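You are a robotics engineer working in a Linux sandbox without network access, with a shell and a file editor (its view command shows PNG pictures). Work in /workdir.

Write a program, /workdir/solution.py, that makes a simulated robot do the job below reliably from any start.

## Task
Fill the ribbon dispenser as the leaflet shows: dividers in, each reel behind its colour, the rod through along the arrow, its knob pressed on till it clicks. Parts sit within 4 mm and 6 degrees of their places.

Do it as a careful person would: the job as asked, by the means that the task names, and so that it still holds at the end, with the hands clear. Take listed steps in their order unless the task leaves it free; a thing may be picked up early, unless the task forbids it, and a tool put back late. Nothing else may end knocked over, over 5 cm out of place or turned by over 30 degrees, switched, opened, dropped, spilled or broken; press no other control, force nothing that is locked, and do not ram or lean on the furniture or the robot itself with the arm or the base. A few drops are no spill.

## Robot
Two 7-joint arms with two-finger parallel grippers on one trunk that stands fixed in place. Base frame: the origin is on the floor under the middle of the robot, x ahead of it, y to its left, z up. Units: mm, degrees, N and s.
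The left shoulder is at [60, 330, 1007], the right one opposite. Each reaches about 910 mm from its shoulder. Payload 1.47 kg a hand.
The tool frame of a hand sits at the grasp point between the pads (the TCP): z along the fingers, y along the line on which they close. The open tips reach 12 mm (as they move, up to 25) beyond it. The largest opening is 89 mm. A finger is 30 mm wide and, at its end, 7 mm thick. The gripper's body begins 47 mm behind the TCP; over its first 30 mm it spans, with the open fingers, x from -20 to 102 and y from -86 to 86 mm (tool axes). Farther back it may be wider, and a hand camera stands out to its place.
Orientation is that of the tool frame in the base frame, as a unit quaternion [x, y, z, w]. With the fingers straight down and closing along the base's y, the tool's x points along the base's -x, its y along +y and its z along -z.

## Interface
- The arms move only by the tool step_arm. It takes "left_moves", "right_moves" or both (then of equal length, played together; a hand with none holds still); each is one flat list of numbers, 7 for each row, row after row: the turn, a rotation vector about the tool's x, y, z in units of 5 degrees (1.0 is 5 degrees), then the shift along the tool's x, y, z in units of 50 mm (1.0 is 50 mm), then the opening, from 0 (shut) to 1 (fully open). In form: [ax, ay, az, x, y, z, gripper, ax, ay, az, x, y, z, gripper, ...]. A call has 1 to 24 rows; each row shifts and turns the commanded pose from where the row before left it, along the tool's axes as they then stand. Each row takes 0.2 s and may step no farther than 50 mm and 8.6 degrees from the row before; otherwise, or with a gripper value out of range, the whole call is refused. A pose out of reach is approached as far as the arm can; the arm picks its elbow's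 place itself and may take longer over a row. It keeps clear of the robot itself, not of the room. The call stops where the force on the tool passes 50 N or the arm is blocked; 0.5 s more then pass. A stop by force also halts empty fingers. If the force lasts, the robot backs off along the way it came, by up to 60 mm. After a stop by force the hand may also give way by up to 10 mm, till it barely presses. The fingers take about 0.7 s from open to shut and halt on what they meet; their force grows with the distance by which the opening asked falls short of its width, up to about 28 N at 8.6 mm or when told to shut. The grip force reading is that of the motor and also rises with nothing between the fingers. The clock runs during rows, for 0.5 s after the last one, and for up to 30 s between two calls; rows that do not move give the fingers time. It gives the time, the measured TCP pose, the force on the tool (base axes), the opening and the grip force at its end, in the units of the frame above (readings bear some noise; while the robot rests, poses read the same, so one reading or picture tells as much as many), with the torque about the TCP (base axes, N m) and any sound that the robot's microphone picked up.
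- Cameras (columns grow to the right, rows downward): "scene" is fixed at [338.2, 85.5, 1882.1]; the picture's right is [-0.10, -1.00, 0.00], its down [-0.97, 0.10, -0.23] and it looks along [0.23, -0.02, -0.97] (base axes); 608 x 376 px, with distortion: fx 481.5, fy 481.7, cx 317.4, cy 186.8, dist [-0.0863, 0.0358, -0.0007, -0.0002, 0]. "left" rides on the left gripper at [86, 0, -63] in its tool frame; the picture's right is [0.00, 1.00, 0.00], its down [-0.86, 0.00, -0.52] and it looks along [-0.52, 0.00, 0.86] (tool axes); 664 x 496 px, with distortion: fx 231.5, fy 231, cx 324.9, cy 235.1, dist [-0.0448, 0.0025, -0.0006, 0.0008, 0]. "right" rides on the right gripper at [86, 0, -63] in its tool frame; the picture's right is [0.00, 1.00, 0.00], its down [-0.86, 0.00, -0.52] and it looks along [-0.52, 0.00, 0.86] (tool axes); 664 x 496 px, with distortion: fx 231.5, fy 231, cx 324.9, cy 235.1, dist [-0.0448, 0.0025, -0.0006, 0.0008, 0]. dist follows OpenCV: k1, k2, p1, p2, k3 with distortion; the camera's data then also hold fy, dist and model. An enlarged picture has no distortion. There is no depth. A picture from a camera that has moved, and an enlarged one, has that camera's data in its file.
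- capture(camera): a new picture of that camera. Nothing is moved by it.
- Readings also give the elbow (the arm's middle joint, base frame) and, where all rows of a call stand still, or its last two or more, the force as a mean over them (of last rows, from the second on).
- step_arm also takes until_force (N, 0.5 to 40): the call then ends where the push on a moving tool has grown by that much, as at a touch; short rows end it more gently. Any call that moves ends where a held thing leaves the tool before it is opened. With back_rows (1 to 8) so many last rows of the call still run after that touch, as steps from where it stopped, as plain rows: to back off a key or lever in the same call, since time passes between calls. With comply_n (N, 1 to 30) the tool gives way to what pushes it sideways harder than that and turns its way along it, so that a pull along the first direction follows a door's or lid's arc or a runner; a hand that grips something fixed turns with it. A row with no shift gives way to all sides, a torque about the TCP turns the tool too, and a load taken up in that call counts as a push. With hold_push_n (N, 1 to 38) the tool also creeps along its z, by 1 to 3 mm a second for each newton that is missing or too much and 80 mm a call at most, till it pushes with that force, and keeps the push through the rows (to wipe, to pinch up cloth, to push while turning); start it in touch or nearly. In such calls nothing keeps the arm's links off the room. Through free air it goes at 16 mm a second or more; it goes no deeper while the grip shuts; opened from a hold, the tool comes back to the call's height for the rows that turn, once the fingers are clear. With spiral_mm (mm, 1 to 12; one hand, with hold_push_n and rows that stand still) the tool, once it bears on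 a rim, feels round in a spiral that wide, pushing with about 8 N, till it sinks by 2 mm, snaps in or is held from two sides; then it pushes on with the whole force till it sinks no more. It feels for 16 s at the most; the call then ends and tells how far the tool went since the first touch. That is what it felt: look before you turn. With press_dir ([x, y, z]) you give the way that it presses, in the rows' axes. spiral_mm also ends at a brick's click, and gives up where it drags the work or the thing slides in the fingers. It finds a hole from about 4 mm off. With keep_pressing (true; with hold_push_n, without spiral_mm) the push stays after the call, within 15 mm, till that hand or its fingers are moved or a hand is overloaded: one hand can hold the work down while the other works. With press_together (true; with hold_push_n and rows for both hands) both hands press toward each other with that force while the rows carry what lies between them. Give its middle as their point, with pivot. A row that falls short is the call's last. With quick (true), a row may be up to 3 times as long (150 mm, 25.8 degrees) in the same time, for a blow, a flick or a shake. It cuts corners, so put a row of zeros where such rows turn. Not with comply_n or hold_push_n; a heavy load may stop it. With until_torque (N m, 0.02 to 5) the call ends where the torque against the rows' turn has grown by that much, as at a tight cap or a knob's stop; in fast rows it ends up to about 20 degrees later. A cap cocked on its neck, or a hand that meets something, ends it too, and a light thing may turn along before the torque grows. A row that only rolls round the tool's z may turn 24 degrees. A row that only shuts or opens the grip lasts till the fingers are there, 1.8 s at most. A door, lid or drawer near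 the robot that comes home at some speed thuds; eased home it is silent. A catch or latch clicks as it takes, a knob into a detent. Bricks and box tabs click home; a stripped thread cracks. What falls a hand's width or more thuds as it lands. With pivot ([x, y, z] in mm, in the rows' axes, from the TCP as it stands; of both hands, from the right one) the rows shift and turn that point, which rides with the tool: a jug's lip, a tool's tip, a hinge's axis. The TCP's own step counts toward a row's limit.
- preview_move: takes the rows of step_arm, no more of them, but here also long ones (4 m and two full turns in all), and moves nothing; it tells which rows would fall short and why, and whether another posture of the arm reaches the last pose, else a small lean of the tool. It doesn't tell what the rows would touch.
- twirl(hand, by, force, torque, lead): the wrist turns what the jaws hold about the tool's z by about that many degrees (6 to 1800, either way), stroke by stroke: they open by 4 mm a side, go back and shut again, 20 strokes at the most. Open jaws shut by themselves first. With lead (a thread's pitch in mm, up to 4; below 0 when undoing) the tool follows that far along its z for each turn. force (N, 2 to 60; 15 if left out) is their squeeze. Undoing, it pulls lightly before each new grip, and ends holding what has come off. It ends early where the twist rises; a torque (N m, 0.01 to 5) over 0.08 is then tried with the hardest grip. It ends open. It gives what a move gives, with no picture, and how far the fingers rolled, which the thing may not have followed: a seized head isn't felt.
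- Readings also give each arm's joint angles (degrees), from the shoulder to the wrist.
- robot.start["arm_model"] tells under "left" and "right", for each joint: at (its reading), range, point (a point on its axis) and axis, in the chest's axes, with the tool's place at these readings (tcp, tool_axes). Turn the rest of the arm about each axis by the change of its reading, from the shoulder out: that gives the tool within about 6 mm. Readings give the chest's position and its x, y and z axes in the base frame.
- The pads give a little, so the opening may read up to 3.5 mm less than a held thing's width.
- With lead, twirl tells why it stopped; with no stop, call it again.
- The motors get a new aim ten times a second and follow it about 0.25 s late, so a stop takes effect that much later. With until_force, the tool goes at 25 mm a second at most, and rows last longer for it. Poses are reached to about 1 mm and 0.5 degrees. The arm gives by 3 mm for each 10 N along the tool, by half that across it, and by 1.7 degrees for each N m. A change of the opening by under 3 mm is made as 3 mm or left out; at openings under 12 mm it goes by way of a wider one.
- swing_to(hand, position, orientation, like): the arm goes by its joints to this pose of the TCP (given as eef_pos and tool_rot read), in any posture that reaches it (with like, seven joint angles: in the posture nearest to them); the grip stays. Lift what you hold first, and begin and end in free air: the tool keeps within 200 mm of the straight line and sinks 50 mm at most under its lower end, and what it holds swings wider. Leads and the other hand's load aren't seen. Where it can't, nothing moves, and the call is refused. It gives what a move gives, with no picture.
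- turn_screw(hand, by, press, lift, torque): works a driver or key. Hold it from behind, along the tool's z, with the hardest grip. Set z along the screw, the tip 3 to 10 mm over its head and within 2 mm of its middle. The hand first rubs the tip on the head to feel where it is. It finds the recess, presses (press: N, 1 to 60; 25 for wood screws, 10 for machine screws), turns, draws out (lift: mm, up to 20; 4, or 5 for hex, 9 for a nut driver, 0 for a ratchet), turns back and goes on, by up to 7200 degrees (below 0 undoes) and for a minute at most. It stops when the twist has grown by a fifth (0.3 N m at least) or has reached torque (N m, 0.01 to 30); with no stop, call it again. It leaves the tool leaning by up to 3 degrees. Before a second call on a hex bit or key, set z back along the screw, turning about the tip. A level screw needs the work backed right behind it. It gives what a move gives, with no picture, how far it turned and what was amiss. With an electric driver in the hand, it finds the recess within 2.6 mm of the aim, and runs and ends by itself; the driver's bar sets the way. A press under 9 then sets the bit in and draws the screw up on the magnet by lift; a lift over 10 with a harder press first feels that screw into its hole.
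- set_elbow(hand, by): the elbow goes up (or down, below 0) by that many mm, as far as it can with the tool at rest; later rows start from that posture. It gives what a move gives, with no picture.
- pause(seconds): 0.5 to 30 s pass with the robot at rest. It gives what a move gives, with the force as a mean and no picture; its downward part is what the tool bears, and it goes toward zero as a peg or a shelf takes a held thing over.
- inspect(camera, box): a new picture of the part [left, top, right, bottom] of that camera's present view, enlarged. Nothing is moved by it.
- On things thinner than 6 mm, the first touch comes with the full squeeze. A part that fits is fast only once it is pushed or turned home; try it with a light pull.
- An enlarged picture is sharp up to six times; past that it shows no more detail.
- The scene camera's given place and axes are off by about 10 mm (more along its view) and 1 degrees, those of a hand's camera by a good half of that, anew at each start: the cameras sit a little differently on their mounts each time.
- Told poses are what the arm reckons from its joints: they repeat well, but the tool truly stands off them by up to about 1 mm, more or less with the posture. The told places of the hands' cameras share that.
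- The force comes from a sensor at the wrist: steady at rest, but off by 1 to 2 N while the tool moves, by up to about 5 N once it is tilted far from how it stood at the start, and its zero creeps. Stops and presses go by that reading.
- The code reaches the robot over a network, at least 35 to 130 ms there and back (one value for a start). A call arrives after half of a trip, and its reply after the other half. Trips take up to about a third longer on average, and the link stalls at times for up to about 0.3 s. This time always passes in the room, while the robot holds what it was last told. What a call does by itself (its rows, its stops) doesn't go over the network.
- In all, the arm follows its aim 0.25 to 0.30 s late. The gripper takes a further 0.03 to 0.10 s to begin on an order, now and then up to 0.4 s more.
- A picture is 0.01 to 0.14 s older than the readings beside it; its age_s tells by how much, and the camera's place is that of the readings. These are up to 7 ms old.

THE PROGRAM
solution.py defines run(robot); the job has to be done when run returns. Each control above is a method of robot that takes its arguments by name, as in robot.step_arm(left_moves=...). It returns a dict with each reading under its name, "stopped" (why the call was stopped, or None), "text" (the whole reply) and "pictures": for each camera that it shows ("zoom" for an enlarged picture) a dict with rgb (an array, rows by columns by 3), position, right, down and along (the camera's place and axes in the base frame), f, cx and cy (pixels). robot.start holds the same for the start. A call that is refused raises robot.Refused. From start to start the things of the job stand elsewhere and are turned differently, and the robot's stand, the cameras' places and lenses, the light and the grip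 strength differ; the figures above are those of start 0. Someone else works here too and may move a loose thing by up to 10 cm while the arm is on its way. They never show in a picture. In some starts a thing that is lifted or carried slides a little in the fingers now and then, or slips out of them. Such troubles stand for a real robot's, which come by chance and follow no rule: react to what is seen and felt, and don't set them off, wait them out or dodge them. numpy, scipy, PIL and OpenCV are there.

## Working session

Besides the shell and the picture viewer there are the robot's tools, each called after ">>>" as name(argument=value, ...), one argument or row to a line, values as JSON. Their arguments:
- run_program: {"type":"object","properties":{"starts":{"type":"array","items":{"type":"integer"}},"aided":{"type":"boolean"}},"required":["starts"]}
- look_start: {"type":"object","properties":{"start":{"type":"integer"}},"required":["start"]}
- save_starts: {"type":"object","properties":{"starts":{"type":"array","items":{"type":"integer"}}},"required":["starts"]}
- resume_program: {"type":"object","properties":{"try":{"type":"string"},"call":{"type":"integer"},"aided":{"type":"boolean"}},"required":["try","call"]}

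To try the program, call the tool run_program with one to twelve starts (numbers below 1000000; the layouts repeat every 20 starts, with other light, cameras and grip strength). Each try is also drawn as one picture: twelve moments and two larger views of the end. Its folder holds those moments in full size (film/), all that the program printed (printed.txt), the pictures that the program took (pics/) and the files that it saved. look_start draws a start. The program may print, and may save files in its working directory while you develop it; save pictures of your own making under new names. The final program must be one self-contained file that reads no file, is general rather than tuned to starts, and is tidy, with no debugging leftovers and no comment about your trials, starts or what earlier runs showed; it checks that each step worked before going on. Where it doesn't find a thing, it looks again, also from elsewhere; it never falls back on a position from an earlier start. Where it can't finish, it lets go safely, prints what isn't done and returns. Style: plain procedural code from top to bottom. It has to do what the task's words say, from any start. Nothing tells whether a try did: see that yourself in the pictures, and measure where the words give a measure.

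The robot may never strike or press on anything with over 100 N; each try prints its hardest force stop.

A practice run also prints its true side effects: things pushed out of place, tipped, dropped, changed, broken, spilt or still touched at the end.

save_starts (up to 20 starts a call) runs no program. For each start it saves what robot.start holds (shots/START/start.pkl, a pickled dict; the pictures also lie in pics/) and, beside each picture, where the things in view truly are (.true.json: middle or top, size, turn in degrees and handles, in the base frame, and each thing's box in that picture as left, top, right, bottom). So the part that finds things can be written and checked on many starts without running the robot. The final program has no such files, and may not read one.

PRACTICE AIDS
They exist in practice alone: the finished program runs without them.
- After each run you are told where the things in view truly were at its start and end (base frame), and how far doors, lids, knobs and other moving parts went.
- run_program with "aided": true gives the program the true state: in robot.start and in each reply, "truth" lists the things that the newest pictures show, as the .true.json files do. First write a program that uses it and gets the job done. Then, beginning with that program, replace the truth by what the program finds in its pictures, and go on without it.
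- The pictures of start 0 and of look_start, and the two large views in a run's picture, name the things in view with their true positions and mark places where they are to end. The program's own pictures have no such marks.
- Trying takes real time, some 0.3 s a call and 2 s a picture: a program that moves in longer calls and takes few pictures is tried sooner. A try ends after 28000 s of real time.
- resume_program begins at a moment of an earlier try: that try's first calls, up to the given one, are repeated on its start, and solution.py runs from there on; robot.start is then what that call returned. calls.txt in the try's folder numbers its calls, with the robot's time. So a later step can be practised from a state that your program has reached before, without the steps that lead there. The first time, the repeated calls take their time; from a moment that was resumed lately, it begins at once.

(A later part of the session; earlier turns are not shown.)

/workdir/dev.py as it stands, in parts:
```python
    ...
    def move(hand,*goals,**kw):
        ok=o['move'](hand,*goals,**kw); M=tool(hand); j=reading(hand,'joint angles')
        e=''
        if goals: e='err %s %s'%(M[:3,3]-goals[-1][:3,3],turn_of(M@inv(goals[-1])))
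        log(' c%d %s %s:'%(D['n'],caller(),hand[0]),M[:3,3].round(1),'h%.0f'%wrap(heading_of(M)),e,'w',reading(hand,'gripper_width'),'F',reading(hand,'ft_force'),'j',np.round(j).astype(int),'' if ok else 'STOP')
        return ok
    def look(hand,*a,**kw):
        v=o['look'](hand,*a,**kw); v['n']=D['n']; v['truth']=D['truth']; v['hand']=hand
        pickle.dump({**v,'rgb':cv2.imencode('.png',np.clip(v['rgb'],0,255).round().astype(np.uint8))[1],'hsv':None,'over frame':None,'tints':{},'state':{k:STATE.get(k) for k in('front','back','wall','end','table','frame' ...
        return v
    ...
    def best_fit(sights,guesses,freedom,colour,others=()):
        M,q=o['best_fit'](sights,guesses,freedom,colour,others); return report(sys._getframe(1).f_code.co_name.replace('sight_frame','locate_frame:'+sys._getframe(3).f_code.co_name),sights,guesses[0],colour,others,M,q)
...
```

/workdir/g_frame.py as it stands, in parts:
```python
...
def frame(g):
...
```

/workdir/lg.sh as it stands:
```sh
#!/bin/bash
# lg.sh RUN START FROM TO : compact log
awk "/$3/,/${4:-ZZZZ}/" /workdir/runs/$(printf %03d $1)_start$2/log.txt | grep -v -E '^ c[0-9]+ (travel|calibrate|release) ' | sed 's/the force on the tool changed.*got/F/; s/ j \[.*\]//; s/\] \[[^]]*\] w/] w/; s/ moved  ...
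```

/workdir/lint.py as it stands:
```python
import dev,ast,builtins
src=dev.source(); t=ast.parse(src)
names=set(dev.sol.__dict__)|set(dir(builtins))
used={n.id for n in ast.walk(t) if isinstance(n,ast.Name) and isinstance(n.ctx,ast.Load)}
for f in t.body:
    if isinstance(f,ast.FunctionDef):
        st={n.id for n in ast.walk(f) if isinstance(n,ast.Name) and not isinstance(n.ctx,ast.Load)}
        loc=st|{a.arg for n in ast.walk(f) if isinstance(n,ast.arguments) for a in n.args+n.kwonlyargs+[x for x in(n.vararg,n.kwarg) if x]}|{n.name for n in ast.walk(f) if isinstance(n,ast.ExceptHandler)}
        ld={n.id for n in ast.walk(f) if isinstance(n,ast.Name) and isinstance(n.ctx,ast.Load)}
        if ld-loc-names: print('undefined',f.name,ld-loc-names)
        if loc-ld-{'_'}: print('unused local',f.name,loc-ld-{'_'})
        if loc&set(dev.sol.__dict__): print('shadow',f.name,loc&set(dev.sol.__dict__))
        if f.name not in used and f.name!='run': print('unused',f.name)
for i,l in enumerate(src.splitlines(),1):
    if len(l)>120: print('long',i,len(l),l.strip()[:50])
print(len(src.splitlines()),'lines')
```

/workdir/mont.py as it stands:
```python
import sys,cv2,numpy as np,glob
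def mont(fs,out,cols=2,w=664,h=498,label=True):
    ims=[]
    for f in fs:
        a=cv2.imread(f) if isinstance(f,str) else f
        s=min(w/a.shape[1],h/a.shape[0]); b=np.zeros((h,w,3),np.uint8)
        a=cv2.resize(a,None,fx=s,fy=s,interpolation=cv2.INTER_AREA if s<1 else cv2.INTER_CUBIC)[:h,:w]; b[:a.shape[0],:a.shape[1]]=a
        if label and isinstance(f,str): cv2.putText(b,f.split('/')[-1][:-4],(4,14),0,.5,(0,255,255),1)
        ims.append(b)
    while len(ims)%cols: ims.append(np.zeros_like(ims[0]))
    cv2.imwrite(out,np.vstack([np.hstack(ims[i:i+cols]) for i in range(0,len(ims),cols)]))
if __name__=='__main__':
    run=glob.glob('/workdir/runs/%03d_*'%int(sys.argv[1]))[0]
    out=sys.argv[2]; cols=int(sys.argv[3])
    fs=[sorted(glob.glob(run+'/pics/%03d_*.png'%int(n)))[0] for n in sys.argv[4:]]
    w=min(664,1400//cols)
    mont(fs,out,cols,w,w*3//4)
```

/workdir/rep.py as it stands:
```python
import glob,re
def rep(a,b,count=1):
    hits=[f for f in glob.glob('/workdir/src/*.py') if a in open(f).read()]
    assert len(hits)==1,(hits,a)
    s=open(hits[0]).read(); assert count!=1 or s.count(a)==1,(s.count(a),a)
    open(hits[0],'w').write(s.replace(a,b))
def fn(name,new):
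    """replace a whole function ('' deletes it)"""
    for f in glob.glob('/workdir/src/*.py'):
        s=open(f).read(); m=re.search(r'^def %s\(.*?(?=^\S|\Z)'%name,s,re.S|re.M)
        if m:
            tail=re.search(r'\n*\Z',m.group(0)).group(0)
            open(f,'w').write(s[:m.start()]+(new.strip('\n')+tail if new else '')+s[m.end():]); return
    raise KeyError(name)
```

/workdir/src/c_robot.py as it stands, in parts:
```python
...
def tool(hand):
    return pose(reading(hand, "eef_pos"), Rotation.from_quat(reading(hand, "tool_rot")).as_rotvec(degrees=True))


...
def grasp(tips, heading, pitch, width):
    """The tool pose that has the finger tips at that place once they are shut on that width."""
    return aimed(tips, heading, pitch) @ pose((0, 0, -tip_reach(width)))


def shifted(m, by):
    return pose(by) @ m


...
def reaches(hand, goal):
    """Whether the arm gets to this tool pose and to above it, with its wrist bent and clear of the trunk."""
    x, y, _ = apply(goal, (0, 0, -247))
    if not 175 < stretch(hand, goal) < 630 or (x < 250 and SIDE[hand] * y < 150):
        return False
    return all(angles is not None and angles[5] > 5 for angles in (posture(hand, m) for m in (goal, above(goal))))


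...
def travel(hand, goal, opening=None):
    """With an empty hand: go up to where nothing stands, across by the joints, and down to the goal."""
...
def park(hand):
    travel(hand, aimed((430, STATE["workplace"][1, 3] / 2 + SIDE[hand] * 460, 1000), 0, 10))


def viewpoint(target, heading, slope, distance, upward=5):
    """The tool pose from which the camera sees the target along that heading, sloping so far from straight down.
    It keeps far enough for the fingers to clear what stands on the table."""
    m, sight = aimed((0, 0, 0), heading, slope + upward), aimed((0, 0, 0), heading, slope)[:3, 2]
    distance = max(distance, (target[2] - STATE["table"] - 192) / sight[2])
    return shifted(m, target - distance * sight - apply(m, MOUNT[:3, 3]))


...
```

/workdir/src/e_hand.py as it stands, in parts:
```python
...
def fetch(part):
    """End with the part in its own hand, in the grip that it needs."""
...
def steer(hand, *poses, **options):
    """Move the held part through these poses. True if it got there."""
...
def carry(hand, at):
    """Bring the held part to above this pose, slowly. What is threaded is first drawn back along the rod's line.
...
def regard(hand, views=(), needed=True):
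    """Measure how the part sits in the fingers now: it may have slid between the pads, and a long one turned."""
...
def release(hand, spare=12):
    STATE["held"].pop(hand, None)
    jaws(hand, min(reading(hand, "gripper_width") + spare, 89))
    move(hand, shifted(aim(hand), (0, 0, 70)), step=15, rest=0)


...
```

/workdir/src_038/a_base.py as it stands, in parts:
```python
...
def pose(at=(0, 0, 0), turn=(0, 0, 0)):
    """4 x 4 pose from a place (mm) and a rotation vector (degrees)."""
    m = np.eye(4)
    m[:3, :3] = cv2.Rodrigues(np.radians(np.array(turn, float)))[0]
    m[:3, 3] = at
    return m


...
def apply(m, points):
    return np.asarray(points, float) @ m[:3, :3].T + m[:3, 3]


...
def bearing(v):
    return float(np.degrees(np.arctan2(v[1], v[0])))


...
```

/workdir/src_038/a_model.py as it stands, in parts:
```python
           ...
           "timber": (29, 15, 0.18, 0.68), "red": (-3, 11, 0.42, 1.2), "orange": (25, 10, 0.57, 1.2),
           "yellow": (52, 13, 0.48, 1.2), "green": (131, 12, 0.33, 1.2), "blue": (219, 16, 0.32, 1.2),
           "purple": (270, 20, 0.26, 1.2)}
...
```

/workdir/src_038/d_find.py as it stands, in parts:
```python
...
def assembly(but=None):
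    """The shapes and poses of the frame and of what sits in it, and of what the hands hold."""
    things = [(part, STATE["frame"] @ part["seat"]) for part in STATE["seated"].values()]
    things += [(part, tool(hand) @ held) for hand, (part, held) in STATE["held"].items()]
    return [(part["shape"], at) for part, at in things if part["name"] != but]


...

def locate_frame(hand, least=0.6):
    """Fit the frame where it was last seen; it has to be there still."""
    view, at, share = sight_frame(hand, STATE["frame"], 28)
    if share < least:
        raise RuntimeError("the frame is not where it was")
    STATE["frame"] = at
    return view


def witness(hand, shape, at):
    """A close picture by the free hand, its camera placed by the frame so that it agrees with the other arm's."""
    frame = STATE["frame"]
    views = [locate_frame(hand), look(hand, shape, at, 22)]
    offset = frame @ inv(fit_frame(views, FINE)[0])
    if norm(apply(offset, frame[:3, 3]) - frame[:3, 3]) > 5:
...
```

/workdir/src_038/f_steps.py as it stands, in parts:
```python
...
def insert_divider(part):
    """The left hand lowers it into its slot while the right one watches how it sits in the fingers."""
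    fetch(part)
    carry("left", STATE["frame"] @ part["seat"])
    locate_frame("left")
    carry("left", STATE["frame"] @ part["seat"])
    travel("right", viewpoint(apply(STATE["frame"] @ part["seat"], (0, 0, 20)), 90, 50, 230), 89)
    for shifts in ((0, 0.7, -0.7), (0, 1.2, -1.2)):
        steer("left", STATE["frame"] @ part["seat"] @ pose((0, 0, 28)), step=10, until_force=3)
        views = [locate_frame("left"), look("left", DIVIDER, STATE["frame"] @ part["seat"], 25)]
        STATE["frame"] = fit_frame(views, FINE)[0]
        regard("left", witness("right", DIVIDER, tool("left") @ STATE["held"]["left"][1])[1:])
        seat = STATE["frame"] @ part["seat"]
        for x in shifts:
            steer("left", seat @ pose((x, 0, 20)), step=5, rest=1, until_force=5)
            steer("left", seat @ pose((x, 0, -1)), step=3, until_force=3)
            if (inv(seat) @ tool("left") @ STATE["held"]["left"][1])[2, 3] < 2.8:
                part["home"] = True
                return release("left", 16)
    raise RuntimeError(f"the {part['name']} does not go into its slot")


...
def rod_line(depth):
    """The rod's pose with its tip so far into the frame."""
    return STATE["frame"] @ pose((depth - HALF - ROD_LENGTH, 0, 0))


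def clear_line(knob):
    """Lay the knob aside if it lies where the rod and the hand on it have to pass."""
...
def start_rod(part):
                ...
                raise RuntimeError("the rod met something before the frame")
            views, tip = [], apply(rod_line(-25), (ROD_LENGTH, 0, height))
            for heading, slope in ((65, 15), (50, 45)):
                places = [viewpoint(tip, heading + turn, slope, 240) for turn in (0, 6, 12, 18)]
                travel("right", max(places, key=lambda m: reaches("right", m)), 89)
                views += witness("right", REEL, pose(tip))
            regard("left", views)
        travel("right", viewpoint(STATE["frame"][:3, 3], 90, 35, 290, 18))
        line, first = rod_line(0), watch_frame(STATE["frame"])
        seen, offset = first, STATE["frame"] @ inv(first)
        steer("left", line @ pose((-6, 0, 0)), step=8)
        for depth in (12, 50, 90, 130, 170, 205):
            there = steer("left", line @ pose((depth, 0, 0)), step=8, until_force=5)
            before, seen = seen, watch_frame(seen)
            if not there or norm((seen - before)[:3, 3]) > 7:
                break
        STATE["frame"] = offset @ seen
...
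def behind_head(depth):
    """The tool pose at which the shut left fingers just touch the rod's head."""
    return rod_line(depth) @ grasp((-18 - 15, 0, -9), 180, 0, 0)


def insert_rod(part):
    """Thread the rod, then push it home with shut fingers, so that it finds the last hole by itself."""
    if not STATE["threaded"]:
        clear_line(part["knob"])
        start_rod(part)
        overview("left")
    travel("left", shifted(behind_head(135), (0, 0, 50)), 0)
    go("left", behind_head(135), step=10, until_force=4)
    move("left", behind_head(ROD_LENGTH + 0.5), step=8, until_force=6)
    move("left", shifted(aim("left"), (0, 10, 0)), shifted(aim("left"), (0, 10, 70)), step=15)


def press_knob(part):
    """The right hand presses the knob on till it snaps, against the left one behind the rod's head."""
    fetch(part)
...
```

```bash
cd /workdir; cat lg2.sh; grep -n -E 'rod' runs/050_start1006/log.txt | head -40; cat dev.py | head -150
```

```text
#!/bin/bash
# terse log: lg2.sh RUN START FROM TO
W=400 /workdir/lg.sh "$@" | grep -v -E ' judge |witness FRAME|insert_divider FRAME|^ c[0-9]+ find|^>> let_go|^>> find|^>> free_spot' | sed -E 's/ err \[[^]]*\]//; s/; the commanded.*//; s/ pics / /; s/ yaw / y/; s/ tilt / t/; s/ribbon //; s/DIVIDER/DIV/; s/\.0\b//g' | awk '/locate_frame/ && !/q0.[0-7]/{next} {print}' | cut -c1-${W:-130}
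16:   TRUE 5 ribbon rod [544.0, 280.0, 763.0] 0.0 90 new
17:   TRUE 5 rod end knob [485.0, 240.0, 762.0] -82.0 90 new
40:>> find rod
485:>> insert_rod rod
494:>> start_rod rod
495:>> find rod
501:>> take left rod
509: c449 start_rod l: [595.5 384.4 831.6] h90 err [ 0.63 -0.45  0.1 ] [0.18 0.12 0.33] w 21.8 F [-0.2, -0.3, -0.6] j [ -4  23  -2 111   0  47  84] 
511:   TRUE 452 ribbon rod [596.0, 260.0, 815.0] 3.0 91 was [544. 280. 763.]
518: c459 start_rod l: [594.5 384.3 795.9] h90 err [-0.39  0.19  0.19] [ 0.08 -0.12  0.07] w 21.8 F [0.9, -0.7, 0.0] j [ -3  26  -2 112   0  42  84] 
521:   TRUE 463 ribbon rod [594.0, 259.0, 778.0] 4.0 91 was [596. 260. 815.]
530: fit117 locate_frame:start_rod FRAME pics [473] q0.97 [595.2 -21.5 778.4|-0.2 0.4 -90.1] moved [-0.23 0.38 0.15|0.01 0.07 -0.05] vs truth [1.1 1.5 2.4] yaw -90.0 tilt 0
531: c474 start_rod l: [595.5 365.  795.5] h90 err [0.52 0.19 0.28] [-0.17  0.13  0.08] w 21.8 F [0.3, -1.0, -0.4] j [ -2  26  -2 112   0  42  86] 
532: c475 start_rod l: [594.4 346.9 794.9] h90 err [-0.58  0.09 -0.22] [-0.25  0.21  0.08] w 21.8 F [0.3, -0.4, -0.2] j [  0  26  -2 113   0  42  88] 
533:   TRUE 476 ribbon rod [594.0, 222.0, 778.0] 3.0 91 was [594. 259. 778.]
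534: fit118 locate_frame:start_rod FRAME pics [476] q0.97 [595.2 -21.4 778.4|-0.2 0.4 -90.1] moved [-0.07 0.01 0.01|0.00 0.04 0.00] vs truth [1.2 1.6 2.4] yaw -90.0 tilt 0
535: c477 start_rod l: [595.1 308.6 794.8] h90 err [ 0.12 -0.21 -0.11] [ 0.16 -0.03 -0.16] w 21.8 F [0.2, -0.5, -0.7] j [  2  26   1 112  -2  42  93] 
536:   TRUE 478 ribbon rod [595.0, 184.0, 778.0] 3.0 91 was [594. 222. 778.]
537: fit119 locate_frame:start_rod FRAME pics [478] q0.93 [595.1 -21.6 778.4|-0.2 0.4 -90.0] moved [0.13 -0.06 0.01|0.00 0.02 0.03] vs truth [1.1 1.5 2.4] yaw -90.0 tilt 0
538: c479 start_rod l: [595.2 268.8 794.6] h90 err [ 0.22 -0.01 -0.1 ] [ 0.16 -0.03 -0.16] w 21.8 F [0.5, -0.4, -0.6] j [  5  26   2 112  -2  42  98] 
539:   TRUE 480 ribbon rod [594.0, 144.0, 777.0] 3.0 91 was [595. 184. 778.]
540: fit120 locate_frame:start_rod FRAME pics [480] q0.97 [595.2 -21.5 778.4|-0.2 0.5 -90.0] moved [-0.09 0.03 -0.03|0.00 0.01 -0.01] vs truth [1.1 1.6 2.4] yaw -90.0 tilt 0
541: c481 start_rod l: [594.2 228.4 795. ] h90 err [-0.78 -0.41  0.52] [ 0.16 -0.03 -0.16] w 21.8 F [0.2, -0.3, -0.1] j [  9  27   2 110  -2  43 102] 
554:   TRUE 482 ribbon rod [593.0, 104.0, 777.0] 4.0 91 was [594. 144. 777.]
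555: fit121 locate_frame:start_rod FRAME pics [482] q0.96 [594.9 -28.4 778.4|-0.2 0.5 -90.0] moved [6.89 -0.21 0.02|-0.00 0.03 -0.01] vs truth [0.9 0.7 2.4] yaw -90.0 tilt 0
556: c483 start_rod l: [594.6 188.2 794.3] h90 err [-0.37 -0.61  0.04] [-0.   -0.03 -0.24] w 21.8 F [-0.1, -0.5, 0.1] j [ 13  29   3 108  -3  44 106] 
569:   TRUE 484 ribbon rod [594.0, 63.0, 777.0] 4.0 91 was [593. 104. 777.]
570: fit122 locate_frame:start_rod FRAME pics [484] q1.00 [595.2 -43.0 778.1|-0.2 0.5 -90.0] moved [14.69 0.26 -0.16|0.00 0.00 0.04] vs truth [1.2 1.  2.1] yaw -90.0 tilt 0
571: c485 start_rod l: [593.7 363.6 796.8] h90 err [-0.93  1.36  1.03] [ 0.05 -0.03  0.19] w 21.8 F [0.3, -1.0, -1.6] j [ -2  26  -2 113   0  42  87] 
583:   TRUE 486 ribbon rod [594.0, 239.0, 778.0] 7.0 92 was [594.  63. 777.]
584:   TRUE 486 rod end knob [485.0, 354.0, 762.0] -85.0 89 was [485. 240. 762.]
586: fit123 locate_frame:start_rod FRAME pics [486] q0.27 [596.5 -29.5 778.6|-0.2 0.5 -89.9] moved [-13.51 1.29 0.43|0.00 0.02 0.06] vs truth [   1.5 -155.5    1.6] yaw -90.0 tilt 0
587: fit124 locate_frame:start_rod FRAME pics [486] q0.36 [596.4 9.3 779.1|-0.2 0.5 -89.9] moved [-52.36 1.23 0.56|-0.00 0.02 0.11] vs truth [   1.4 -116.6    2.1] yaw -90.0 tilt 0
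588: c487 start_rod l: [594.1 362.6 795.6] h90 err [-0.53  0.36 -0.17] [-0.11 -0.03  0.19] w 21.8 F [0.5, -0.1, -0.7] j [ -2  26  -2 113   0  42  87] 
1012:   TRUE 933 ribbon rod [489.0, 146.0, 775.0] -5.0 89 was [594. 239. 778.]
1015:>> insert_rod rod
1053:>> insert_rod rod
1125:>> insert_rod rod
1168:   TRUE 1046 ribbon rod [592.0, -224.0, 804.0] 126.0 99 was [489. 146. 775.]
1190:   TRUE 1054 ribbon rod [592.0, -225.0, 776.0] -24.0 87 was [ 592. -224.  804.]
"""development helpers: loads src/*.py into one namespace"""
import glob,pickle,sys,time,types,os,linecache
from mont import mont
def source(): return ''.join(open(f).read() for f in sorted(glob.glob('/workdir/%s/*.py'%os.environ.get('SRC','src'))))
sol=types.ModuleType('sol'); _s=source(); linecache.cache['sol']=(len(_s),None,_s.splitlines(True),'sol'); exec(compile(_s,'sol','exec'),sol.__dict__)
globals().update({k:v for k,v in sol.__dict__.items() if not k.startswith('__')})
np.set_printoptions(precision=2,suppress=True,linewidth=200)
def overlay(v,items,scale=1):
    a=np.clip(v['rgb'],0,255).astype(np.uint8)[...,::-1].copy()
    if scale!=1: a=cv2.resize(a,None,fx=scale,fy=scale,interpolation=cv2.INTER_CUBIC)
    for s,M,*o in items:
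        P,u,n,out=sol.seen_edges(v,s,M,list(o[0] if o else [])+list(v.get('hidden by',[])))
        for p,m,k in zip(u,n,out):
            t=m[::-1]*[1,-1]*1.5; p=(p+.5)*scale-.5
            cv2.line(a,tuple(((p-t)*16).astype(int)),tuple(((p+t)*16).astype(int)),(255,0,255) if k else (255,255,0),1,cv2.LINE_AA,4)
    return a
def fmt(M): return '[%.1f %.1f %.1f|%.1f %.1f %.1f]'%(*M[:3,3],*Rotation.from_matrix(M[:3,:3]).as_euler('xyz',degrees=True))
def fmte(M): return '[%.2f %.2f %.2f|%.2f %.2f %.2f]'%(*M[:3,3],*turn_of(M))
D={'n':0,'fit':0,'truth':[],'f':None,'views':{}}
def log(*a):
    if D['f'] is None: D['f']=open('log.txt','w',buffering=1); print(os.getcwd(),file=D['f'])
    print(*a,file=D['f'])
def name_of(s): return next((k for k in('FRAME','DIVIDER','REEL','ROD','KNOB') if getattr(sol,k) is s),'shape')
def caller():
    return next(sys._getframe(k).f_code.co_name for k in range(3,9) if sys._getframe(k).f_code.co_name not in('go','steer','f','jaws','move'))
def hook():
    import warnings; warnings.simplefilter('ignore'); cv2.setNumThreads(1)
    o=dict(sol.__dict__); os.makedirs('ov',exist_ok=True)
    import json,random
    INJ=json.load(open('/workdir/inject.json')) if os.path.exists('/workdir/inject.json') else {}
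    def inject(kw):
        st=[f.f_code.co_name for f,_ in __import__('traceback').walk_stack(None)]
        hand=next(k[:-6] for k in kw if k.endswith('_moves'))
        if 'carry' not in st or hand not in sol.STATE['held'] or 'let_go' in st: return False
        if 'rng' not in D: D['rng']=random.Random(str(sol.STATE['robot'].start['right_eef_pos'])+str(INJ.get('seed'))); D['drops']={}
        kind=sol.STATE['held'][hand][0]['kind']; rows=np.reshape(kw[hand+'_moves'],(-1,7)); R=D['rng']
        if D['drops'].get(kind,0)>=INJ.get('max',1) or R.random()>INJ.get(kind,0)*(INJ.get('lift',1) if 'lift' in st else INJ.get('carry',1)): return False
        k=len(rows) if 'lift' in st or R.random()<INJ.get('end',.5) else R.randint(2,len(rows)); D['drops'][kind]=D['drops'].get(kind,0)+1
        w=min((reading(hand,'gripper_width')+R.uniform(9,14))/89,1)
        o['call']('step_arm',**{hand+'_moves':rows[:k].ravel().tolist()}); D['n']+=1
        kw[hand+'_moves']=[0,0,0,0,0,0,w]*3+[0]*21; log('INJECT',kind,'lift' if 'lift' in st else 'carry',D['n']+1); print('(injected drop: %s)'%kind); return True
    def call(name,**kw):
        hit=name=='step_arm' and INJ and inject(kw)
        r=o['call'](name,**kw); D['n']+=1
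        if hit: r['stopped']='injected'
        if r.get('truth') is not None and r.get('pictures'): 
            D['truth']=r['truth']; K=D.setdefault('known',[])
            for t in r['truth']:
                same=[k for k in K if k[0]==t['name']]; c=np.array(t['centre']); row=[t['name'],c,t.get('yaw'),t.get('tilt')]
                k=min(same,key=lambda k:norm(k[1]-c)) if same else None
                if k is None or norm(k[1]-c)>4:
                    if k is not None and 'divider' not in t['name']: K[:]=[u for u in K if u is not k]
                    K.append(row); log('   TRUE',D['n'],t['name'],t['centre'],t.get('yaw'),t.get('tilt'),'new' if k is None else 'was %s'%k[1])
        if r.get('stopped') or 'sound' in r.get('text','').lower() or 'heard' in r.get('text','').lower(): log('   ! call',D['n'],r.get('stopped'),[l for l in r['text'].splitlines() if 'sound' in l.lower() or 'heard' in l.lower()])
        return r
    def move(hand,*goals,**kw):
        ok=o['move'](hand,*goals,**kw); M=tool(hand); j=reading(hand,'joint angles')
        e=''
        if goals: e='err %s %s'%(M[:3,3]-goals[-1][:3,3],turn_of(M@inv(goals[-1])))
        log(' c%d %s %s:'%(D['n'],caller(),hand[0]),M[:3,3].round(1),'h%.0f'%wrap(heading_of(M)),e,'w',reading(hand,'gripper_width'),'F',reading(hand,'ft_force'),'j',np.round(j).astype(int),'' if ok else 'STOP')
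        return ok
    def look(hand,*a,**kw):
        v=o['look'](hand,*a,**kw); v['n']=D['n']; v['truth']=D['truth']; v['hand']=hand
        pickle.dump({**v,'rgb':cv2.imencode('.png',np.clip(v['rgb'],0,255).round().astype(np.uint8))[1],'hsv':None,'over frame':None,'tints':{},'state':{k:STATE.get(k) for k in('front','back','wall','end','table','frame','middle','workplace')},'seated':[(p['name'],p['kind'],p['seat']) for p in STATE['seated'].values()],'tool':tool(hand),'w':reading(hand,'gripper_width')},open('ov/%03d.pkl'%D['n'],'wb'))
        return v
    def fit(sights,at,freedom,colour,spreads,others=()):
        M,q=o['fit'](sights,at,freedom,colour,spreads,others); who=sys._getframe(1).f_code.co_name
        who=sys._getframe(2).f_code.co_name if who in('<genexpr>','fit_frame') else who
        if who in('best_fit','recognise','judge'): return M,q
        if who=='check': D.setdefault('chk',[]).append('%.2f/%.1f'%(q,norm((inv(at)@M)[:3,3]))); return M,q
        return report(who,sights,at,colour,others,M,q)
    def best_fit(sights,guesses,freedom,colour,others=()):
        M,q=o['best_fit'](sights,guesses,freedom,colour,others); return report(sys._getframe(1).f_code.co_name.replace('sight_frame','locate_frame:'+sys._getframe(3).f_code.co_name),sights,guesses[0],colour,others,M,q)
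    def recognise(views,part,poses):
        M,q=o['recognise'](views,part,poses); return report('recognise',[(v,part['shape']) for v in views],poses[0],part['colour'],sol.assembly(part['name']),M,q)
    def report(who,sights,at,colour,others,M,q):
        D['fit']+=1; nm=name_of(sights[0][1])
        key={'FRAME':'frame','DIVIDER':'divider','REEL':colour+' satin','ROD':'ribbon rod','KNOB':'knob'}.get(nm,'?')
        c=apply(M,[(0,0,-8) if nm=='FRAME' else (0,0,-3) if nm=='DIVIDER' else (118.5,0,0) if nm=='ROD' else (0,0,0)])[0]
        T=sorted([t for t in sights[-1][0].get('truth') or [] if key in t['name']],key=lambda t:norm(t['centre']-c))
        log(' fit%d %s %s pics %s q%.2f'%(D['fit'],who,nm,[v['n'] for v,_ in sights],q),fmt(M),'moved',fmte(inv(at)@M),('vs truth %s yaw %s tilt %s'%((c-T[0]['centre']).round(1),T[0].get('yaw'),T[0].get('tilt'))) if T else '')
        for v,s in sights: cv2.imwrite('ov/f%03d_%03d.jpg'%(D['fit'],v['n']),overlay(v,[(s,M,others)]))
        return M,q
    sol.call,sol.move,sol.look,sol.fit,sol.best_fit,sol.recognise=call,move,look,fit,best_fit,recognise
    def loud(*a): print(*a); log('PRINT',*a)
    sol.print=loud
    def traced(n):
        def f(*a,**k):
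            if n==INJ.get('stop'): print('(dev stop)'); raise KeyboardInterrupt
            log('>>',n,*[x['name'] if isinstance(x,dict) and 'name' in x else x for x in a if isinstance(x,(str,dict))]); r=o[n](*a,**k)
            if n=='read_label': log('<<',n,r)
            if n=='check': log('<< check',len(STATE['seated'])-1,*D.pop('chk',[]))
            if n=='survey': log('<<',[(k,round(STATE[k])) for k in('front','back','wall','end')])
            if n in('workplace','free_spot','find','face_hole'): log('<<',n,None if r is None else fmt(r))
            return r
        return f
    for n in('survey','find','read_label','workplace','move_frame','check','insert_divider','insert_reel','insert_rod','clear_line','take','free_spot','put_down','let_go','face_hole','nudge','make_room','start_rod','press_knob'): setattr(sol,n,traced(n))
    globals().update(call=call,move=move,look=look,fit=fit)
def loadview(run,n):
    v=pickle.load(open('%s/ov/%03d.pkl'%(run,n),'rb')); v['rgb']=cv2.imdecode(v['rgb'],1).astype(np.float32)
    v['hsv']=cv2.cvtColor(cv2.GaussianBlur(v['rgb'],(0,0),.9)/255,cv2.COLOR_RGB2HSV); v['size']=np.array(v['rgb'].shape[1::-1])
    v['over frame']=sol.silhouette(v,sol.FRAME,v['state']['frame'],0,v['size'])>0; return v
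```

```bash
cd /workdir; cat devrun.py; ls runs | sed 's/_start.*//' | uniq -c | tail -30; head -5 runs/050_start1006/calls.txt; sed -n 425,450p runs/050_start1006/calls.txt | cut -c1-200
```

```text
import sys; sys.path.insert(0,'/workdir')
import dev; dev.hook()
def run(robot):
    try: dev.sol.run(robot)
    except KeyboardInterrupt: pass
      8 017
      8 018
      4 019
      6 020
      8 021
      8 022
     12 023
      8 024
      8 025
      1 026
      1 027
      8 028
      8 029
      6 030
      4 031
      6 032
      6 033
     10 034
      6 035
     10 036
      1 037
     10 038
     10 039
      1 041
      1 042
      1 043
      1 044
      1 048
      1 049
      8 050
1 3.3 s swing_to
2 4.7 s step_arm
3 8.9 s swing_to
4 10.3 s step_arm
5 10.4 s inspect
425 685.8 s step_arm
426 685.9 s inspect
427 689.2 s swing_to
428 690.6 s step_arm
429 692.7 s swing_to
430 694.9 s step_arm
431 694.9 s inspect
432 695.2 s inspect
433 698.0 s step_arm
434 698.0 s inspect
435 700.5 s swing_to
436 701.9 s step_arm
437 701.9 s inspect
438 702.7 s inspect
439 704.8 s step_arm
440 704.9 s inspect
441 709.5 s swing_to
442 711.1 s step_arm
443 711.1 s inspect
444 712.2 s step_arm
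445 714.8 s step_arm
446 716.4 s step_arm
447 718.4 s step_arm
448 720.4 s step_arm
449 721.7 s step_arm
450 723.7 s swing_to
```

```bash
cd /workdir; cat > t62.py <<'E'
import glob,re,numpy as np,sys,collections
rows=[]
for f in sorted(glob.glob('runs/0[2-5][0-9]_start*/log.txt')):
    by=collections.defaultdict(list)
    for l in open(f):
        m=re.match(r' fit\d+ locate_frame:(\w+) FRAME pics \[\d+\] q([\d.]+) \[(\S+) (\S+) (\S+)\|(\S+) (\S+) (\S+)\].*vs truth \[\s*(\S+)\s+(\S+)\s+([^\]\s]+)',l)
        if m and float(m[2])>.7: by[m[1]].append((float(m[11]),float(m[7])))
    if len(by['overview'])>10:
        o=np.array(by['overview']); 
        s=lambda k:'%s %.1f'%(k[:9],np.median([a for a,b in by[k]])) if by[k] else '%s -'%k[:9]
        print(f[5:-8],'ovL %.1f/%.1f ovR %.1f/%.1f'%(*np.median(o[:5],0),*np.median(o[7:11],0)),*[s(k) for k in('read_label','insert_divider','witness','start_rod','press_knob')])
E
python t62.py | tail -45
```

```text
025_start115 ovL -0.5/0.2 ovR 0.8/0.0 read_labe -0.2 insert_di -0.3 witness 0.9 start_rod 0.7 press_kno 0.6
025_start116 ovL -0.1/0.0 ovR -0.5/-0.2 read_labe 0.0 insert_di 0.4 witness -0.4 start_rod 0.0 press_kno -0.4
025_start117 ovL -0.5/0.0 ovR -0.1/0.0 read_labe 0.3 insert_di 0.0 witness 0.3 start_rod 0.7 press_kno -0.2
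025_start118 ovL -0.8/0.0 ovR -0.3/-0.1 read_labe -0.1 insert_di -0.3 witness 0.0 start_rod -0.5 press_kno -0.2
025_start119 ovL -0.5/0.0 ovR 1.6/0.1 read_labe 0.6 insert_di 0.2 witness 1.3 start_rod 1.6 press_kno 1.3
025_start121 ovL 0.7/-0.1 ovR -0.1/-0.1 read_labe 0.3 insert_di 0.5 witness 0.0 start_rod -0.2 press_kno -0.1
028_start120 ovL -0.2/0.1 ovR -0.1/0.1 read_labe 0.1 insert_di -0.6 witness -0.2 start_rod - press_kno -
028_start122 ovL -0.2/0.0 ovR -1.3/0.1 read_labe -0.8 insert_di 0.4 witness -0.6 start_rod -1.1 press_kno -1.0
028_start123 ovL 0.0/-0.1 ovR 0.1/-0.1 read_labe 0.6 insert_di -0.2 witness 0.3 start_rod -0.3 press_kno 0.1
028_start124 ovL -0.3/0.0 ovR 0.9/0.0 read_labe 0.9 insert_di -0.2 witness 0.8 start_rod 0.9 press_kno 0.6
028_start125 ovL -1.0/0.0 ovR -0.9/-0.2 read_labe -1.0 insert_di 0.0 witness -0.3 start_rod -0.6 press_kno -0.7
028_start126 ovL -0.4/0.0 ovR -0.3/-0.1 read_labe 0.6 insert_di 0.1 witness -0.1 start_rod -0.6 press_kno -0.5
028_start127 ovL -1.1/0.0 ovR -0.6/-0.1 read_labe -0.6 insert_di -0.6 witness -0.3 start_rod -0.6 press_kno -0.3
028_start128 ovL -0.4/0.1 ovR 0.3/-0.1 read_labe 0.0 insert_di -0.3 witness 0.2 start_rod 0.6 press_kno -0.3
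029_start120 ovL -0.4/0.0 ovR -0.2/-0.1 read_labe -0.1 insert_di -0.5 witness 0.0 start_rod -0.2 press_kno -0.5
029_start129 ovL -0.2/0.0 ovR 0.9/-0.1 read_labe 1.6 insert_di -0.4 witness 0.9 start_rod 0.9 press_kno 0.8
029_start130 ovL 0.2/0.0 ovR -0.2/-0.1 read_labe -0.1 insert_di -0.2 witness 0.1 start_rod 0.0 press_kno 0.0
029_start131 ovL 0.5/0.0 ovR -0.1/0.1 read_labe -0.1 insert_di 0.2 witness -0.2 start_rod -0.8 press_kno -0.4
029_start132 ovL -0.3/0.1 ovR -0.7/-0.1 read_labe 1.4 insert_di -0.6 witness 0.1 start_rod -0.9 press_kno -0.2
029_start133 ovL -0.2/0.1 ovR -1.2/-0.1 read_labe 0.0 insert_di -0.2 witness -0.5 start_rod -1.1 press_kno -0.8
029_start134 ovL -0.6/0.0 ovR 0.6/0.0 read_labe -0.2 insert_di -0.2 witness 0.4 start_rod 0.5 press_kno 0.5
029_start135 ovL -0.4/0.0 ovR 0.1/0.0 read_labe -0.2 insert_di 0.0 witness 0.1 start_rod 0.3 press_kno 0.0
030_start122 ovL -0.1/0.0 ovR -1.3/0.0 read_labe -0.7 insert_di 0.4 witness -0.6 start_rod - press_kno -
030_start137 ovL -0.9/0.0 ovR -0.6/0.1 read_labe -0.2 insert_di -1.6 witness -0.6 start_rod - press_kno -
030_start138 ovL 0.4/0.1 ovR 0.6/0.1 read_labe 0.1 insert_di 0.1 witness -0.2 start_rod - press_kno -
030_start139 ovL -0.1/0.1 ovR -0.1/0.1 read_labe 0.3 insert_di 0.0 witness 0.3 start_rod - press_kno -
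031_start122 ovL -0.1/0.1 ovR 0.1/0.2 read_labe - insert_di 0.4 witness -0.5 start_rod - press_kno -
031_start138 ovL 0.5/0.0 ovR 0.5/0.1 read_labe 0.2 insert_di 0.1 witness -0.1 start_rod - press_kno -
032_start141 ovL -0.5/0.0 ovR -0.8/0.0 read_labe -0.5 insert_di -0.1 witness -0.1 start_rod - press_kno -
032_start143 ovL -0.2/0.0 ovR -0.1/0.1 read_labe 0.3 insert_di -0.3 witness -0.3 start_rod - press_kno -
032_start145 ovL 0.0/0.1 ovR -0.2/0.0 read_labe - insert_di -0.3 witness 0.2 start_rod - press_kno -
033_start142 ovL -0.4/0.0 ovR -0.1/-0.1 read_labe -0.5 insert_di 0.2 witness 0.5 start_rod 0.1 press_kno -0.2
033_start144 ovL 0.2/-0.1 ovR -0.3/-0.1 read_labe -0.1 insert_di 0.1 witness -0.2 start_rod -0.4 press_kno -0.5
033_start146 ovL -0.4/0.0 ovR -0.6/0.0 read_labe 0.0 insert_di -0.1 witness -0.2 start_rod -0.4 press_kno -
033_start148 ovL 0.2/-0.1 ovR -1.0/-0.1 read_labe -0.8 insert_di 0.6 witness -0.7 start_rod -1.3 press_kno -0.9
033_start150 ovL -0.8/0.0 ovR -0.9/0.0 read_labe -0.1 insert_di -0.4 witness 0.3 start_rod 0.3 press_kno 0.0
033_start151 ovL -0.5/0.1 ovR -0.1/0.0 read_labe -0.2 insert_di -0.2 witness 0.2 start_rod -0.1 press_kno -0.4
050_start1005 ovL -0.9/0.0 ovR 0.4/0.0 read_labe -1.7 insert_di -0.1 witness 0.3 start_rod 0.6 press_kno 0.2
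050_start1006 ovL -0.3/0.0 ovR 2.2/0.3 read_labe -0.2 insert_di -0.4 witness 0.5 start_rod 2.4 press_kno -
050_start1009 ovL 0.0/0.0 ovR -0.1/-0.1 read_labe - insert_di 0.1 witness -0.1 start_rod -0.5 press_kno -0.3
050_start1025 ovL -0.7/0.0 ovR -0.4/0.0 read_labe -0.4 insert_di -0.4 witness -0.3 start_rod -0.3 press_kno -0.4
050_start1036 ovL -0.9/0.0 ovR 0.5/0.0 read_labe -0.6 insert_di -0.5 witness -0.1 start_rod 0.4 press_kno 0.0
050_start1044 ovL -0.3/0.0 ovR -0.3/-0.1 read_labe -0.4 insert_di 0.2 witness -0.1 start_rod 0.0 press_kno -0.5
050_start1056 ovL 1.4/-0.3 ovR -0.5/-0.2 read_labe 1.0 insert_di 0.3 witness -0.2 start_rod -0.9 press_kno -0.4
050_start225 ovL 0.2/0.0 ovR -0.8/-0.1 read_labe -0.4 insert_di -0.2 witness -0.5 start_rod -0.7 press_kno -0.6
```

```bash
cd /workdir; cat > t63.py <<'E'
import glob,re,numpy as np,sys,collections
A=[];M=[];R=[]
for f in sorted(glob.glob('runs/0[2-5][0-9]_start*/log.txt')):
    z=[];al=[];r=[]
    for l in open(f):
        m=re.match(r' fit\d+ (\S+) FRAME pics \[[\d, ]+\] q([\d.]+) \[(\S+) (\S+) (\S+)\|(\S+) (\S+) (\S+)\]',l)
        if '>> insert_rod' in l: break
        if m and float(m[2])>.6:
            if m[1]=='insert_divider': z.append(float(m[5])-776)
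            if m[1].startswith('locate_frame'): al.append(float(m[5])-776); 
    if len(z)>=5 and len(al)>25: A.append(z[-1]); M.append(np.median(z)); R.append((np.median(al),al[-1]))
R=np.array(R)
for n,v in(('last',A),('median5',M),('median all',R[:,0]),('present',R[:,1])): print(n,len(v),np.round([np.mean(v),np.std(v),np.min(v),np.max(v)],2))
E
python t63.py; grep -h 'TRUE.*frame' runs/02[89]_start*/log.txt | awk '{print $(NF-3)}' | sort | uniq -c | sort -rn | head -5; grep -h 'TRUE 5 .*frame' runs/02[89]_start*/log.txt | head
```

```text
last 64 [-0.    0.68 -1.4   4.1 ]
median5 64 [-0.15  0.57 -1.6   3.1 ]
median all 64 [-0.12  0.46 -1.1   2.65]
present 64 [ 0.04  0.88 -2.    4.1 ]
     23 was
     16 768.0]
     11 [
   TRUE 5 dispenser frame [581.0, -10.0, 768.0] 153.0 0 new
   TRUE 5 dispenser frame [521.0, 53.0, 768.0] -1.0 0 new
   TRUE 5 dispenser frame [538.0, -88.0, 768.0] 14.0 0 new
   TRUE 5 dispenser frame [541.0, 82.0, 768.0] -20.0 0 new
   TRUE 5 dispenser frame [461.0, -109.0, 768.0] -173.0 0 new
   TRUE 5 dispenser frame [566.0, -27.0, 768.0] 117.0 0 new
   TRUE 5 dispenser frame [638.0, -136.0, 768.0] -31.0 0 new
   TRUE 5 dispenser frame [581.0, -10.0, 768.0] 153.0 0 new
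   TRUE 5 dispenser frame [488.0, -119.0, 768.0] -76.0 0 new
   TRUE 5 dispenser frame [467.0, 32.0, 768.0] 102.0 0 new
```

```bash
cd /workdir; cat >> t63.py <<'E'
print(np.sort(A).round(1)); print(np.sort(M).round(1)); print(np.sort(R[:,0]).round(1)); print(np.sort(R[:,1]).round(1))
E
python t63.py | tail -12; grep -c . /dev/null; grep -l 'insert_divider FRAME.* 7[89][0-9]\.[0-9]|' runs/0[2-5][0-9]_start*/log.txt;  grep -h 'insert_divider FRAME.* 7\(79\|8[0-9]\)\.[0-9]|' runs/0[2-5][0-9]_start*/log.txt | cut -c1-200
```

```text
  0.   0.   0.   0.   0.1  0.1  0.1  0.1  0.1  0.1  0.1  0.2  0.2  0.2
  0.3  0.3  0.3  0.3  0.4  0.5  0.6  3.1]
[-1.1 -0.9 -0.7 -0.6 -0.6 -0.6 -0.6 -0.6 -0.5 -0.4 -0.4 -0.4 -0.4 -0.4
 -0.4 -0.3 -0.3 -0.3 -0.3 -0.3 -0.3 -0.2 -0.2 -0.2 -0.2 -0.2 -0.2 -0.2
 -0.2 -0.2 -0.1 -0.1 -0.1 -0.1 -0.1 -0.1 -0.1 -0.1  0.   0.   0.   0.
  0.   0.   0.   0.   0.   0.   0.   0.   0.   0.   0.1  0.1  0.1  0.1
  0.2  0.2  0.3  0.3  0.4  0.4  0.5  2.7]
[-2.  -1.2 -1.2 -1.2 -1.  -0.9 -0.9 -0.8 -0.8 -0.6 -0.6 -0.6 -0.6 -0.5
 -0.5 -0.4 -0.4 -0.3 -0.3 -0.3 -0.3 -0.3 -0.3 -0.2 -0.2 -0.2 -0.2 -0.2
 -0.1 -0.1 -0.1 -0.1 -0.1  0.   0.   0.   0.   0.   0.   0.1  0.1  0.1
  0.2  0.2  0.3  0.3  0.3  0.3  0.3  0.4  0.4  0.5  0.5  0.8  0.8  0.9
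  1.   1.   1.1  1.1  1.2  1.7  2.3  4.1]
0
runs/023_start110/log.txt
 fit95 insert_divider FRAME pics [426, 427] q0.59 [541.1 41.5 779.1|0.3 0.2 -89.5] moved [-0.62 -0.14 0.67|0.08 0.06 -0.04] vs truth [-1.9  9.6 -3.9] yaw -90.0 tilt 3
 fit106 insert_divider FRAME pics [466, 467] q0.59 [541.1 33.3 779.2|0.4 0.3 -89.6] moved [-0.18 -0.19 0.25|0.04 0.04 -0.04] vs truth [-1.8  1.4 -3.8] yaw -90.0 tilt 3
 fit111 insert_divider FRAME pics [477, 478] q0.58 [541.3 35.2 779.5|0.4 0.4 -89.4] moved [-0.00 -0.21 0.06|0.03 0.03 -0.04] vs truth [-1.6  0.3 -3.5] yaw -90.0 tilt 3
 fit122 insert_divider FRAME pics [526, 527] q0.64 [542.6 35.6 779.1|0.4 0.5 -89.0] moved [0.00 -0.25 0.07|0.00 0.02 -0.02] vs truth [-1.4  0.7 -3.9] yaw -89.0 tilt 3
 fit181 insert_divider FRAME pics [738, 739] q0.60 [542.5 36.2 779.3|0.6 0.8 -88.8] moved [-0.21 -0.11 0.32|0.04 0.05 -0.01] vs truth [-1.5  1.3 -3.7] yaw -89.0 tilt 3
 fit186 insert_divider FRAME pics [749, 750] q0.59 [542.9 37.1 779.3|0.6 0.8 -88.5] moved [-0.04 -0.21 0.12|0.06 0.02 0.00] vs truth [-2.   0.2 -3.7] yaw -89.0 tilt 3
 fit218 insert_divider FRAME pics [890, 891] q0.60 [543.1 37.1 780.0|0.7 1.1 -88.4] moved [-0.04 -0.15 0.21|0.00 0.05 -0.01] vs truth [-1.9  1.3 -3. ] yaw -89.0 tilt 3
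 fit451 insert_divider FRAME pics [1746, 1747] q0.61 [540.3 35.5 779.1|0.4 0.3 -89.6] moved [0.13 -0.18 0.02|0.07 0.06 -0.04] vs truth [-1.7  0.5 -3.9] yaw -90.0 tilt 3
 fit456 insert_divider FRAME pics [1757, 1758] q0.59 [540.9 36.6 779.5|0.4 0.3 -89.2] moved [0.08 -0.19 0.08|0.06 0.05 -0.05] vs truth [-1.   0.6 -3.5] yaw -90.0 tilt 3
 fit467 insert_divider FRAME pics [1806, 1807] q0.61 [541.6 38.7 779.4|0.5 0.5 -89.4] moved [0.10 -0.24 -0.00|0.04 0.04 -0.05] vs truth [-1.3  0.8 -3.6] yaw -90.0 tilt 3
 fit472 insert_divider FRAME pics [1817, 1818] q0.59 [541.8 39.7 779.5|0.5 0.5 -89.1] moved [0.10 -0.22 0.01|0.01 0.04 -0.04] vs truth [-1.2  0.8 -3.5] yaw -89.0 tilt 3
 fit486 insert_divider FRAME pics [1867, 1868] q0.75 [541.8 41.0 779.6|0.5 0.7 -88.8] moved [-0.07 -0.09 0.14|0.03 0.05 0.04] vs truth [-2.1  2.1 -3.4] yaw -89.0 tilt 3
 fit491 insert_divider FRAME pics [1878, 1879] q0.77 [541.5 44.0 780.1|0.6 0.8 -88.3] moved [0.04 -0.07 0.11|0.06 0.06 0.01] vs truth [-1.4  2.1 -2.9] yaw -89.0 tilt 3
```

```bash
cd /workdir; cp -r src src_050; cat > e2.py <<'E'
from rep import *
fn('watch_frame','')
fn('start_rod','''
def hold_frame():
    """The shut right fingers press the frame's far end on the table, so that the rod can't drag it along."""
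    top = STATE["frame"] @ grasp((HALF - 2, 0, 20), 90, 0, 0)
    travel("right", shifted(top, (0, 0, 12)), 0)
    move("right", shifted(top, (0, 0, -6)), step=3, until_force=3)
    if abs(tool("right")[2, 3] - top[2, 3]) > 4:
        raise RuntimeError("the frame is not where it was")
    move("right", rest=5, hold_push_n=12, keep_pressing=True)


def start_rod(part):
    """The left hand threads the rod most of the way; the right one looks at its tip first, then holds the frame."""
    fetch(part)
    STATE["frame"] = pose((*STATE["frame"][:2, 3], STATE["line"]), (0, 0, bearing(STATE["frame"][:3, 0])))
    carry("left", rod_line(-25))
    for heights in ((35, 0), (0,), (0,), (0,)):
        for height in heights:
            if not steer("left", shifted(rod_line(-25), (0, 0, height)), step=8, until_force=3):
                raise RuntimeError("the rod met something before the frame")
            views, tip = [], apply(rod_line(-25), (ROD_LENGTH, 0, height))
            for heading, slope in ((65, 15), (50, 45)):
                places = [viewpoint(tip, heading + turn, slope, 240) for turn in (0, 6, 12, 18)]
                travel("right", max(places, key=lambda m: reaches("right", m)), 89)
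                views += witness("right", REEL, pose(tip))
            regard("left", views)
        hold_frame()
        steer("left", rod_line(-6), step=8)
        steer("left", rod_line(205), step=8, until_force=5)
        if (inv(rod_line(0)) @ tool("left") @ STATE["held"]["left"][1])[0, 3] > 150:
            STATE["threaded"] = True
            return release("left", 16)
        steer("left", rod_line(-25), step=10)
    raise RuntimeError("the rod does not go through")
''')
fn('insert_rod','''
def insert_rod(part):
    """Thread the rod, then push it home with shut fingers, so that it finds the last hole by itself."""
    if STATE["threaded"]:
        hold_frame()
    else:
        clear_line(part["knob"])
        start_rod(part)
    travel("left", shifted(behind_head(135), (0, 0, 50)), 0)
    go("left", behind_head(135), step=10, until_force=4)
    move("left", behind_head(ROD_LENGTH + 2), step=8, until_force=6)
    move("left", shifted(aim("left"), (0, 10, 0)), shifted(aim("left"), (0, 10, 70)), step=15)
    park("right")
''')
rep('''                part["home"] = True
                return release("left", 16)''','''                part["home"], STATE["line"] = True, STATE["frame"][2, 3]
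                return release("left", 16)''')
fn('sight_frame','')
fn('locate_frame','''
def locate_frame(hand, least=0.6):
    """Fit the frame where it was last seen; it may have slid along a little, but has to be there still."""
    view = look(hand, FRAME, STATE["frame"], 28)
    for reach in (16, 48):
        tries = [STATE["frame"] @ pose((x, 0, 0)) for x in sorted(range(-reach, reach + 1, 8), key=abs)]
        at, share = best_fit([(view, FRAME)], tries, (4, 4, 1, 0.15, 0.15, 3), "frame", assembly("frame"))
        if share > 0.75:
            break
    if share < least:
        raise RuntimeError("the frame is not where it was")
    STATE["frame"] = at
    return view
''')
rep('"green": (131, 12,','"green": (125, 18,')
E
python e2.py; sed -i "s/replace('sight_frame','locate_frame:'+sys._getframe(3).f_code.co_name)/replace('locate_frame','locate_frame:'+sys._getframe(2).f_code.co_name)/; s/'start_rod','press_knob')/'start_rod','hold_frame','press_knob')/" dev.py; grep -n 'sight_frame' -r src dev.py; python lint.py; grep -n 'recognise FRAME' runs/050_start1006/log.txt | cut -c1-200 | head -20
```

```text
1637 lines
49: fit7 recognise FRAME pics [48] q1.09 [565.7 -27.0 776.7|-0.3 -0.2 117.4] moved [-11.24 0.76 -2.35|-0.34 -0.24 1.37] vs truth [-0.3  0.1  0.7] yaw 117.0 tilt 0
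52: fit8 recognise FRAME pics [48, 50] q1.01 [565.3 -27.3 775.4|-0.4 0.3 117.5] moved [-0.10 0.46 -1.29|-0.07 0.54 0.12] vs truth [-0.6 -0.3 -0.6] yaw 117.0 tilt 0
610: fit129 recognise FRAME pics [507] q0.18 [588.1 -318.9 778.7|-0.0 -0.0 21.1] moved [-0.55 -4.48 -0.31|-0.03 -0.01 1.05] vs truth [  -6.9 -443.9    2.7] yaw -90.0 tilt 0
611: fit130 recognise FRAME pics [508] q0.73 [493.8 -301.1 776.7|-0.2 0.0 90.2] moved [-64.60 40.84 -2.35|-0.22 -0.15 74.20] vs truth [-101.2 -426.1    0.7] yaw -90.0 tilt 0
613: fit131 recognise FRAME pics [508, 510] q0.41 [586.0 -219.9 773.4|0.0 0.0 -179.9] moved [80.90 -92.47 -3.62|0.22 -0.17 89.95] vs truth [  -9.  -344.9   -2.6] yaw -90.0 tilt 0
615: fit132 recognise FRAME pics [514] q0.18 [567.2 302.6 778.3|0.1 0.0 13.1] moved [-4.40 65.29 -0.76|0.07 -0.08 -146.94] vs truth [-27.8 177.6   2.3] yaw -90.0 tilt 0
618: fit133 recognise FRAME pics [520] q0.71 [496.4 -300.2 776.1|-0.1 0.2 90.2] moved [-9.33 1.20 -2.90|-0.09 0.22 -1.82] vs truth [ -98.6 -425.2    0.1] yaw -90.0 tilt 0
620: fit134 recognise FRAME pics [520, 522] q0.67 [495.4 -335.3 774.4|-0.4 0.3 90.2] moved [-35.02 1.07 -1.85|-0.30 0.10 -0.02] vs truth [ -99.5 -460.3   -1.6] yaw -90.0 tilt 0
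646: fit139 recognise FRAME pics [547] q0.68 [495.6 -308.1 775.6|-0.2 0.0 90.1] moved [-0.83 1.71 -3.39|-0.18 0.00 2.06] vs truth [ -99.4 -433.1   -0.4] yaw -90.0 tilt 0
648: fit140 recognise FRAME pics [547, 549] q0.60 [495.7 -338.8 776.3|-0.1 0.1 90.1] moved [-30.71 -0.10 0.67|0.05 0.06 0.01] vs truth [ -99.3 -463.8    0.3] yaw -90.0 tilt 0
651: fit141 recognise FRAME pics [556] q0.68 [495.7 -317.6 775.8|-0.0 0.1 90.0] moved [5.55 1.52 -3.25|-0.05 0.09 2.01] vs truth [ -99.2 -442.6   -0.2] yaw -90.0 tilt 0
653: fit142 recognise FRAME pics [556, 558] q0.68 [495.1 -282.8 774.9|-0.3 0.3 90.2] moved [34.80 0.67 -0.86|-0.29 0.16 0.15] vs truth [ -99.9 -407.9   -1.1] yaw -90.0 tilt 0
675: fit145 recognise FRAME pics [581] q0.68 [496.2 -303.9 776.0|0.1 0.0 90.1] moved [-0.51 1.37 -3.04|0.06 0.04 2.10] vs truth [ -98.8 -428.9   -0. ] yaw -90.0 tilt 0
677: fit146 recognise FRAME pics [581, 583] q0.58 [496.9 -339.1 777.6|0.7 0.2 90.1] moved [-35.17 -0.61 1.65|0.66 0.14 0.04] vs truth [ -98.2 -464.1    1.7] yaw -90.0 tilt 0
679: fit147 recognise FRAME pics [587] q0.51 [673.2 -303.2 774.9|0.4 0.0 90.0] moved [76.73 -82.05 -4.14|0.30 0.34 86.02] vs truth [  78.2 -428.2   -1.1] yaw -90.0 tilt 0
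681: fit148 recognise FRAME pics [587, 589] q0.35 [625.7 -230.7 780.1|0.1 0.1 0.7] moved [72.54 47.53 4.95|-0.09 -0.32 -89.31] vs truth [  30.7 -355.7    4.1] yaw -90.0 tilt 0
683: fit149 recognise FRAME pics [593] q0.30 [680.4 -467.8 778.9|0.0 -0.0 91.3] moved [16.17 36.89 -0.14|0.02 0.01 71.28] vs truth [  85.4 -592.8    2.9] yaw -90.0 tilt 0
685: fit150 recognise FRAME pics [597] q0.72 [495.9 -312.9 774.9|-0.0 0.2 90.1] moved [7.19 1.60 -4.07|-0.04 0.18 2.13] vs truth [ -99.1 -438.    -1.1] yaw -90.0 tilt 0
687: fit151 recognise FRAME pics [597, 599] q0.70 [495.3 -281.4 774.9|-0.6 0.2 90.3] moved [31.54 0.50 0.05|-0.52 0.04 0.13] vs truth [ -99.6 -406.4   -1.1] yaw -90.0 tilt 0
709: fit154 recognise FRAME pics [622] q0.75 [496.6 -363.8 775.9|0.4 -0.1 90.1] moved [-66.57 2.92 -3.16|0.41 -0.10 -1.91] vs truth [ -98.5 -488.7   -0.1] yaw -90.0 tilt 0
```

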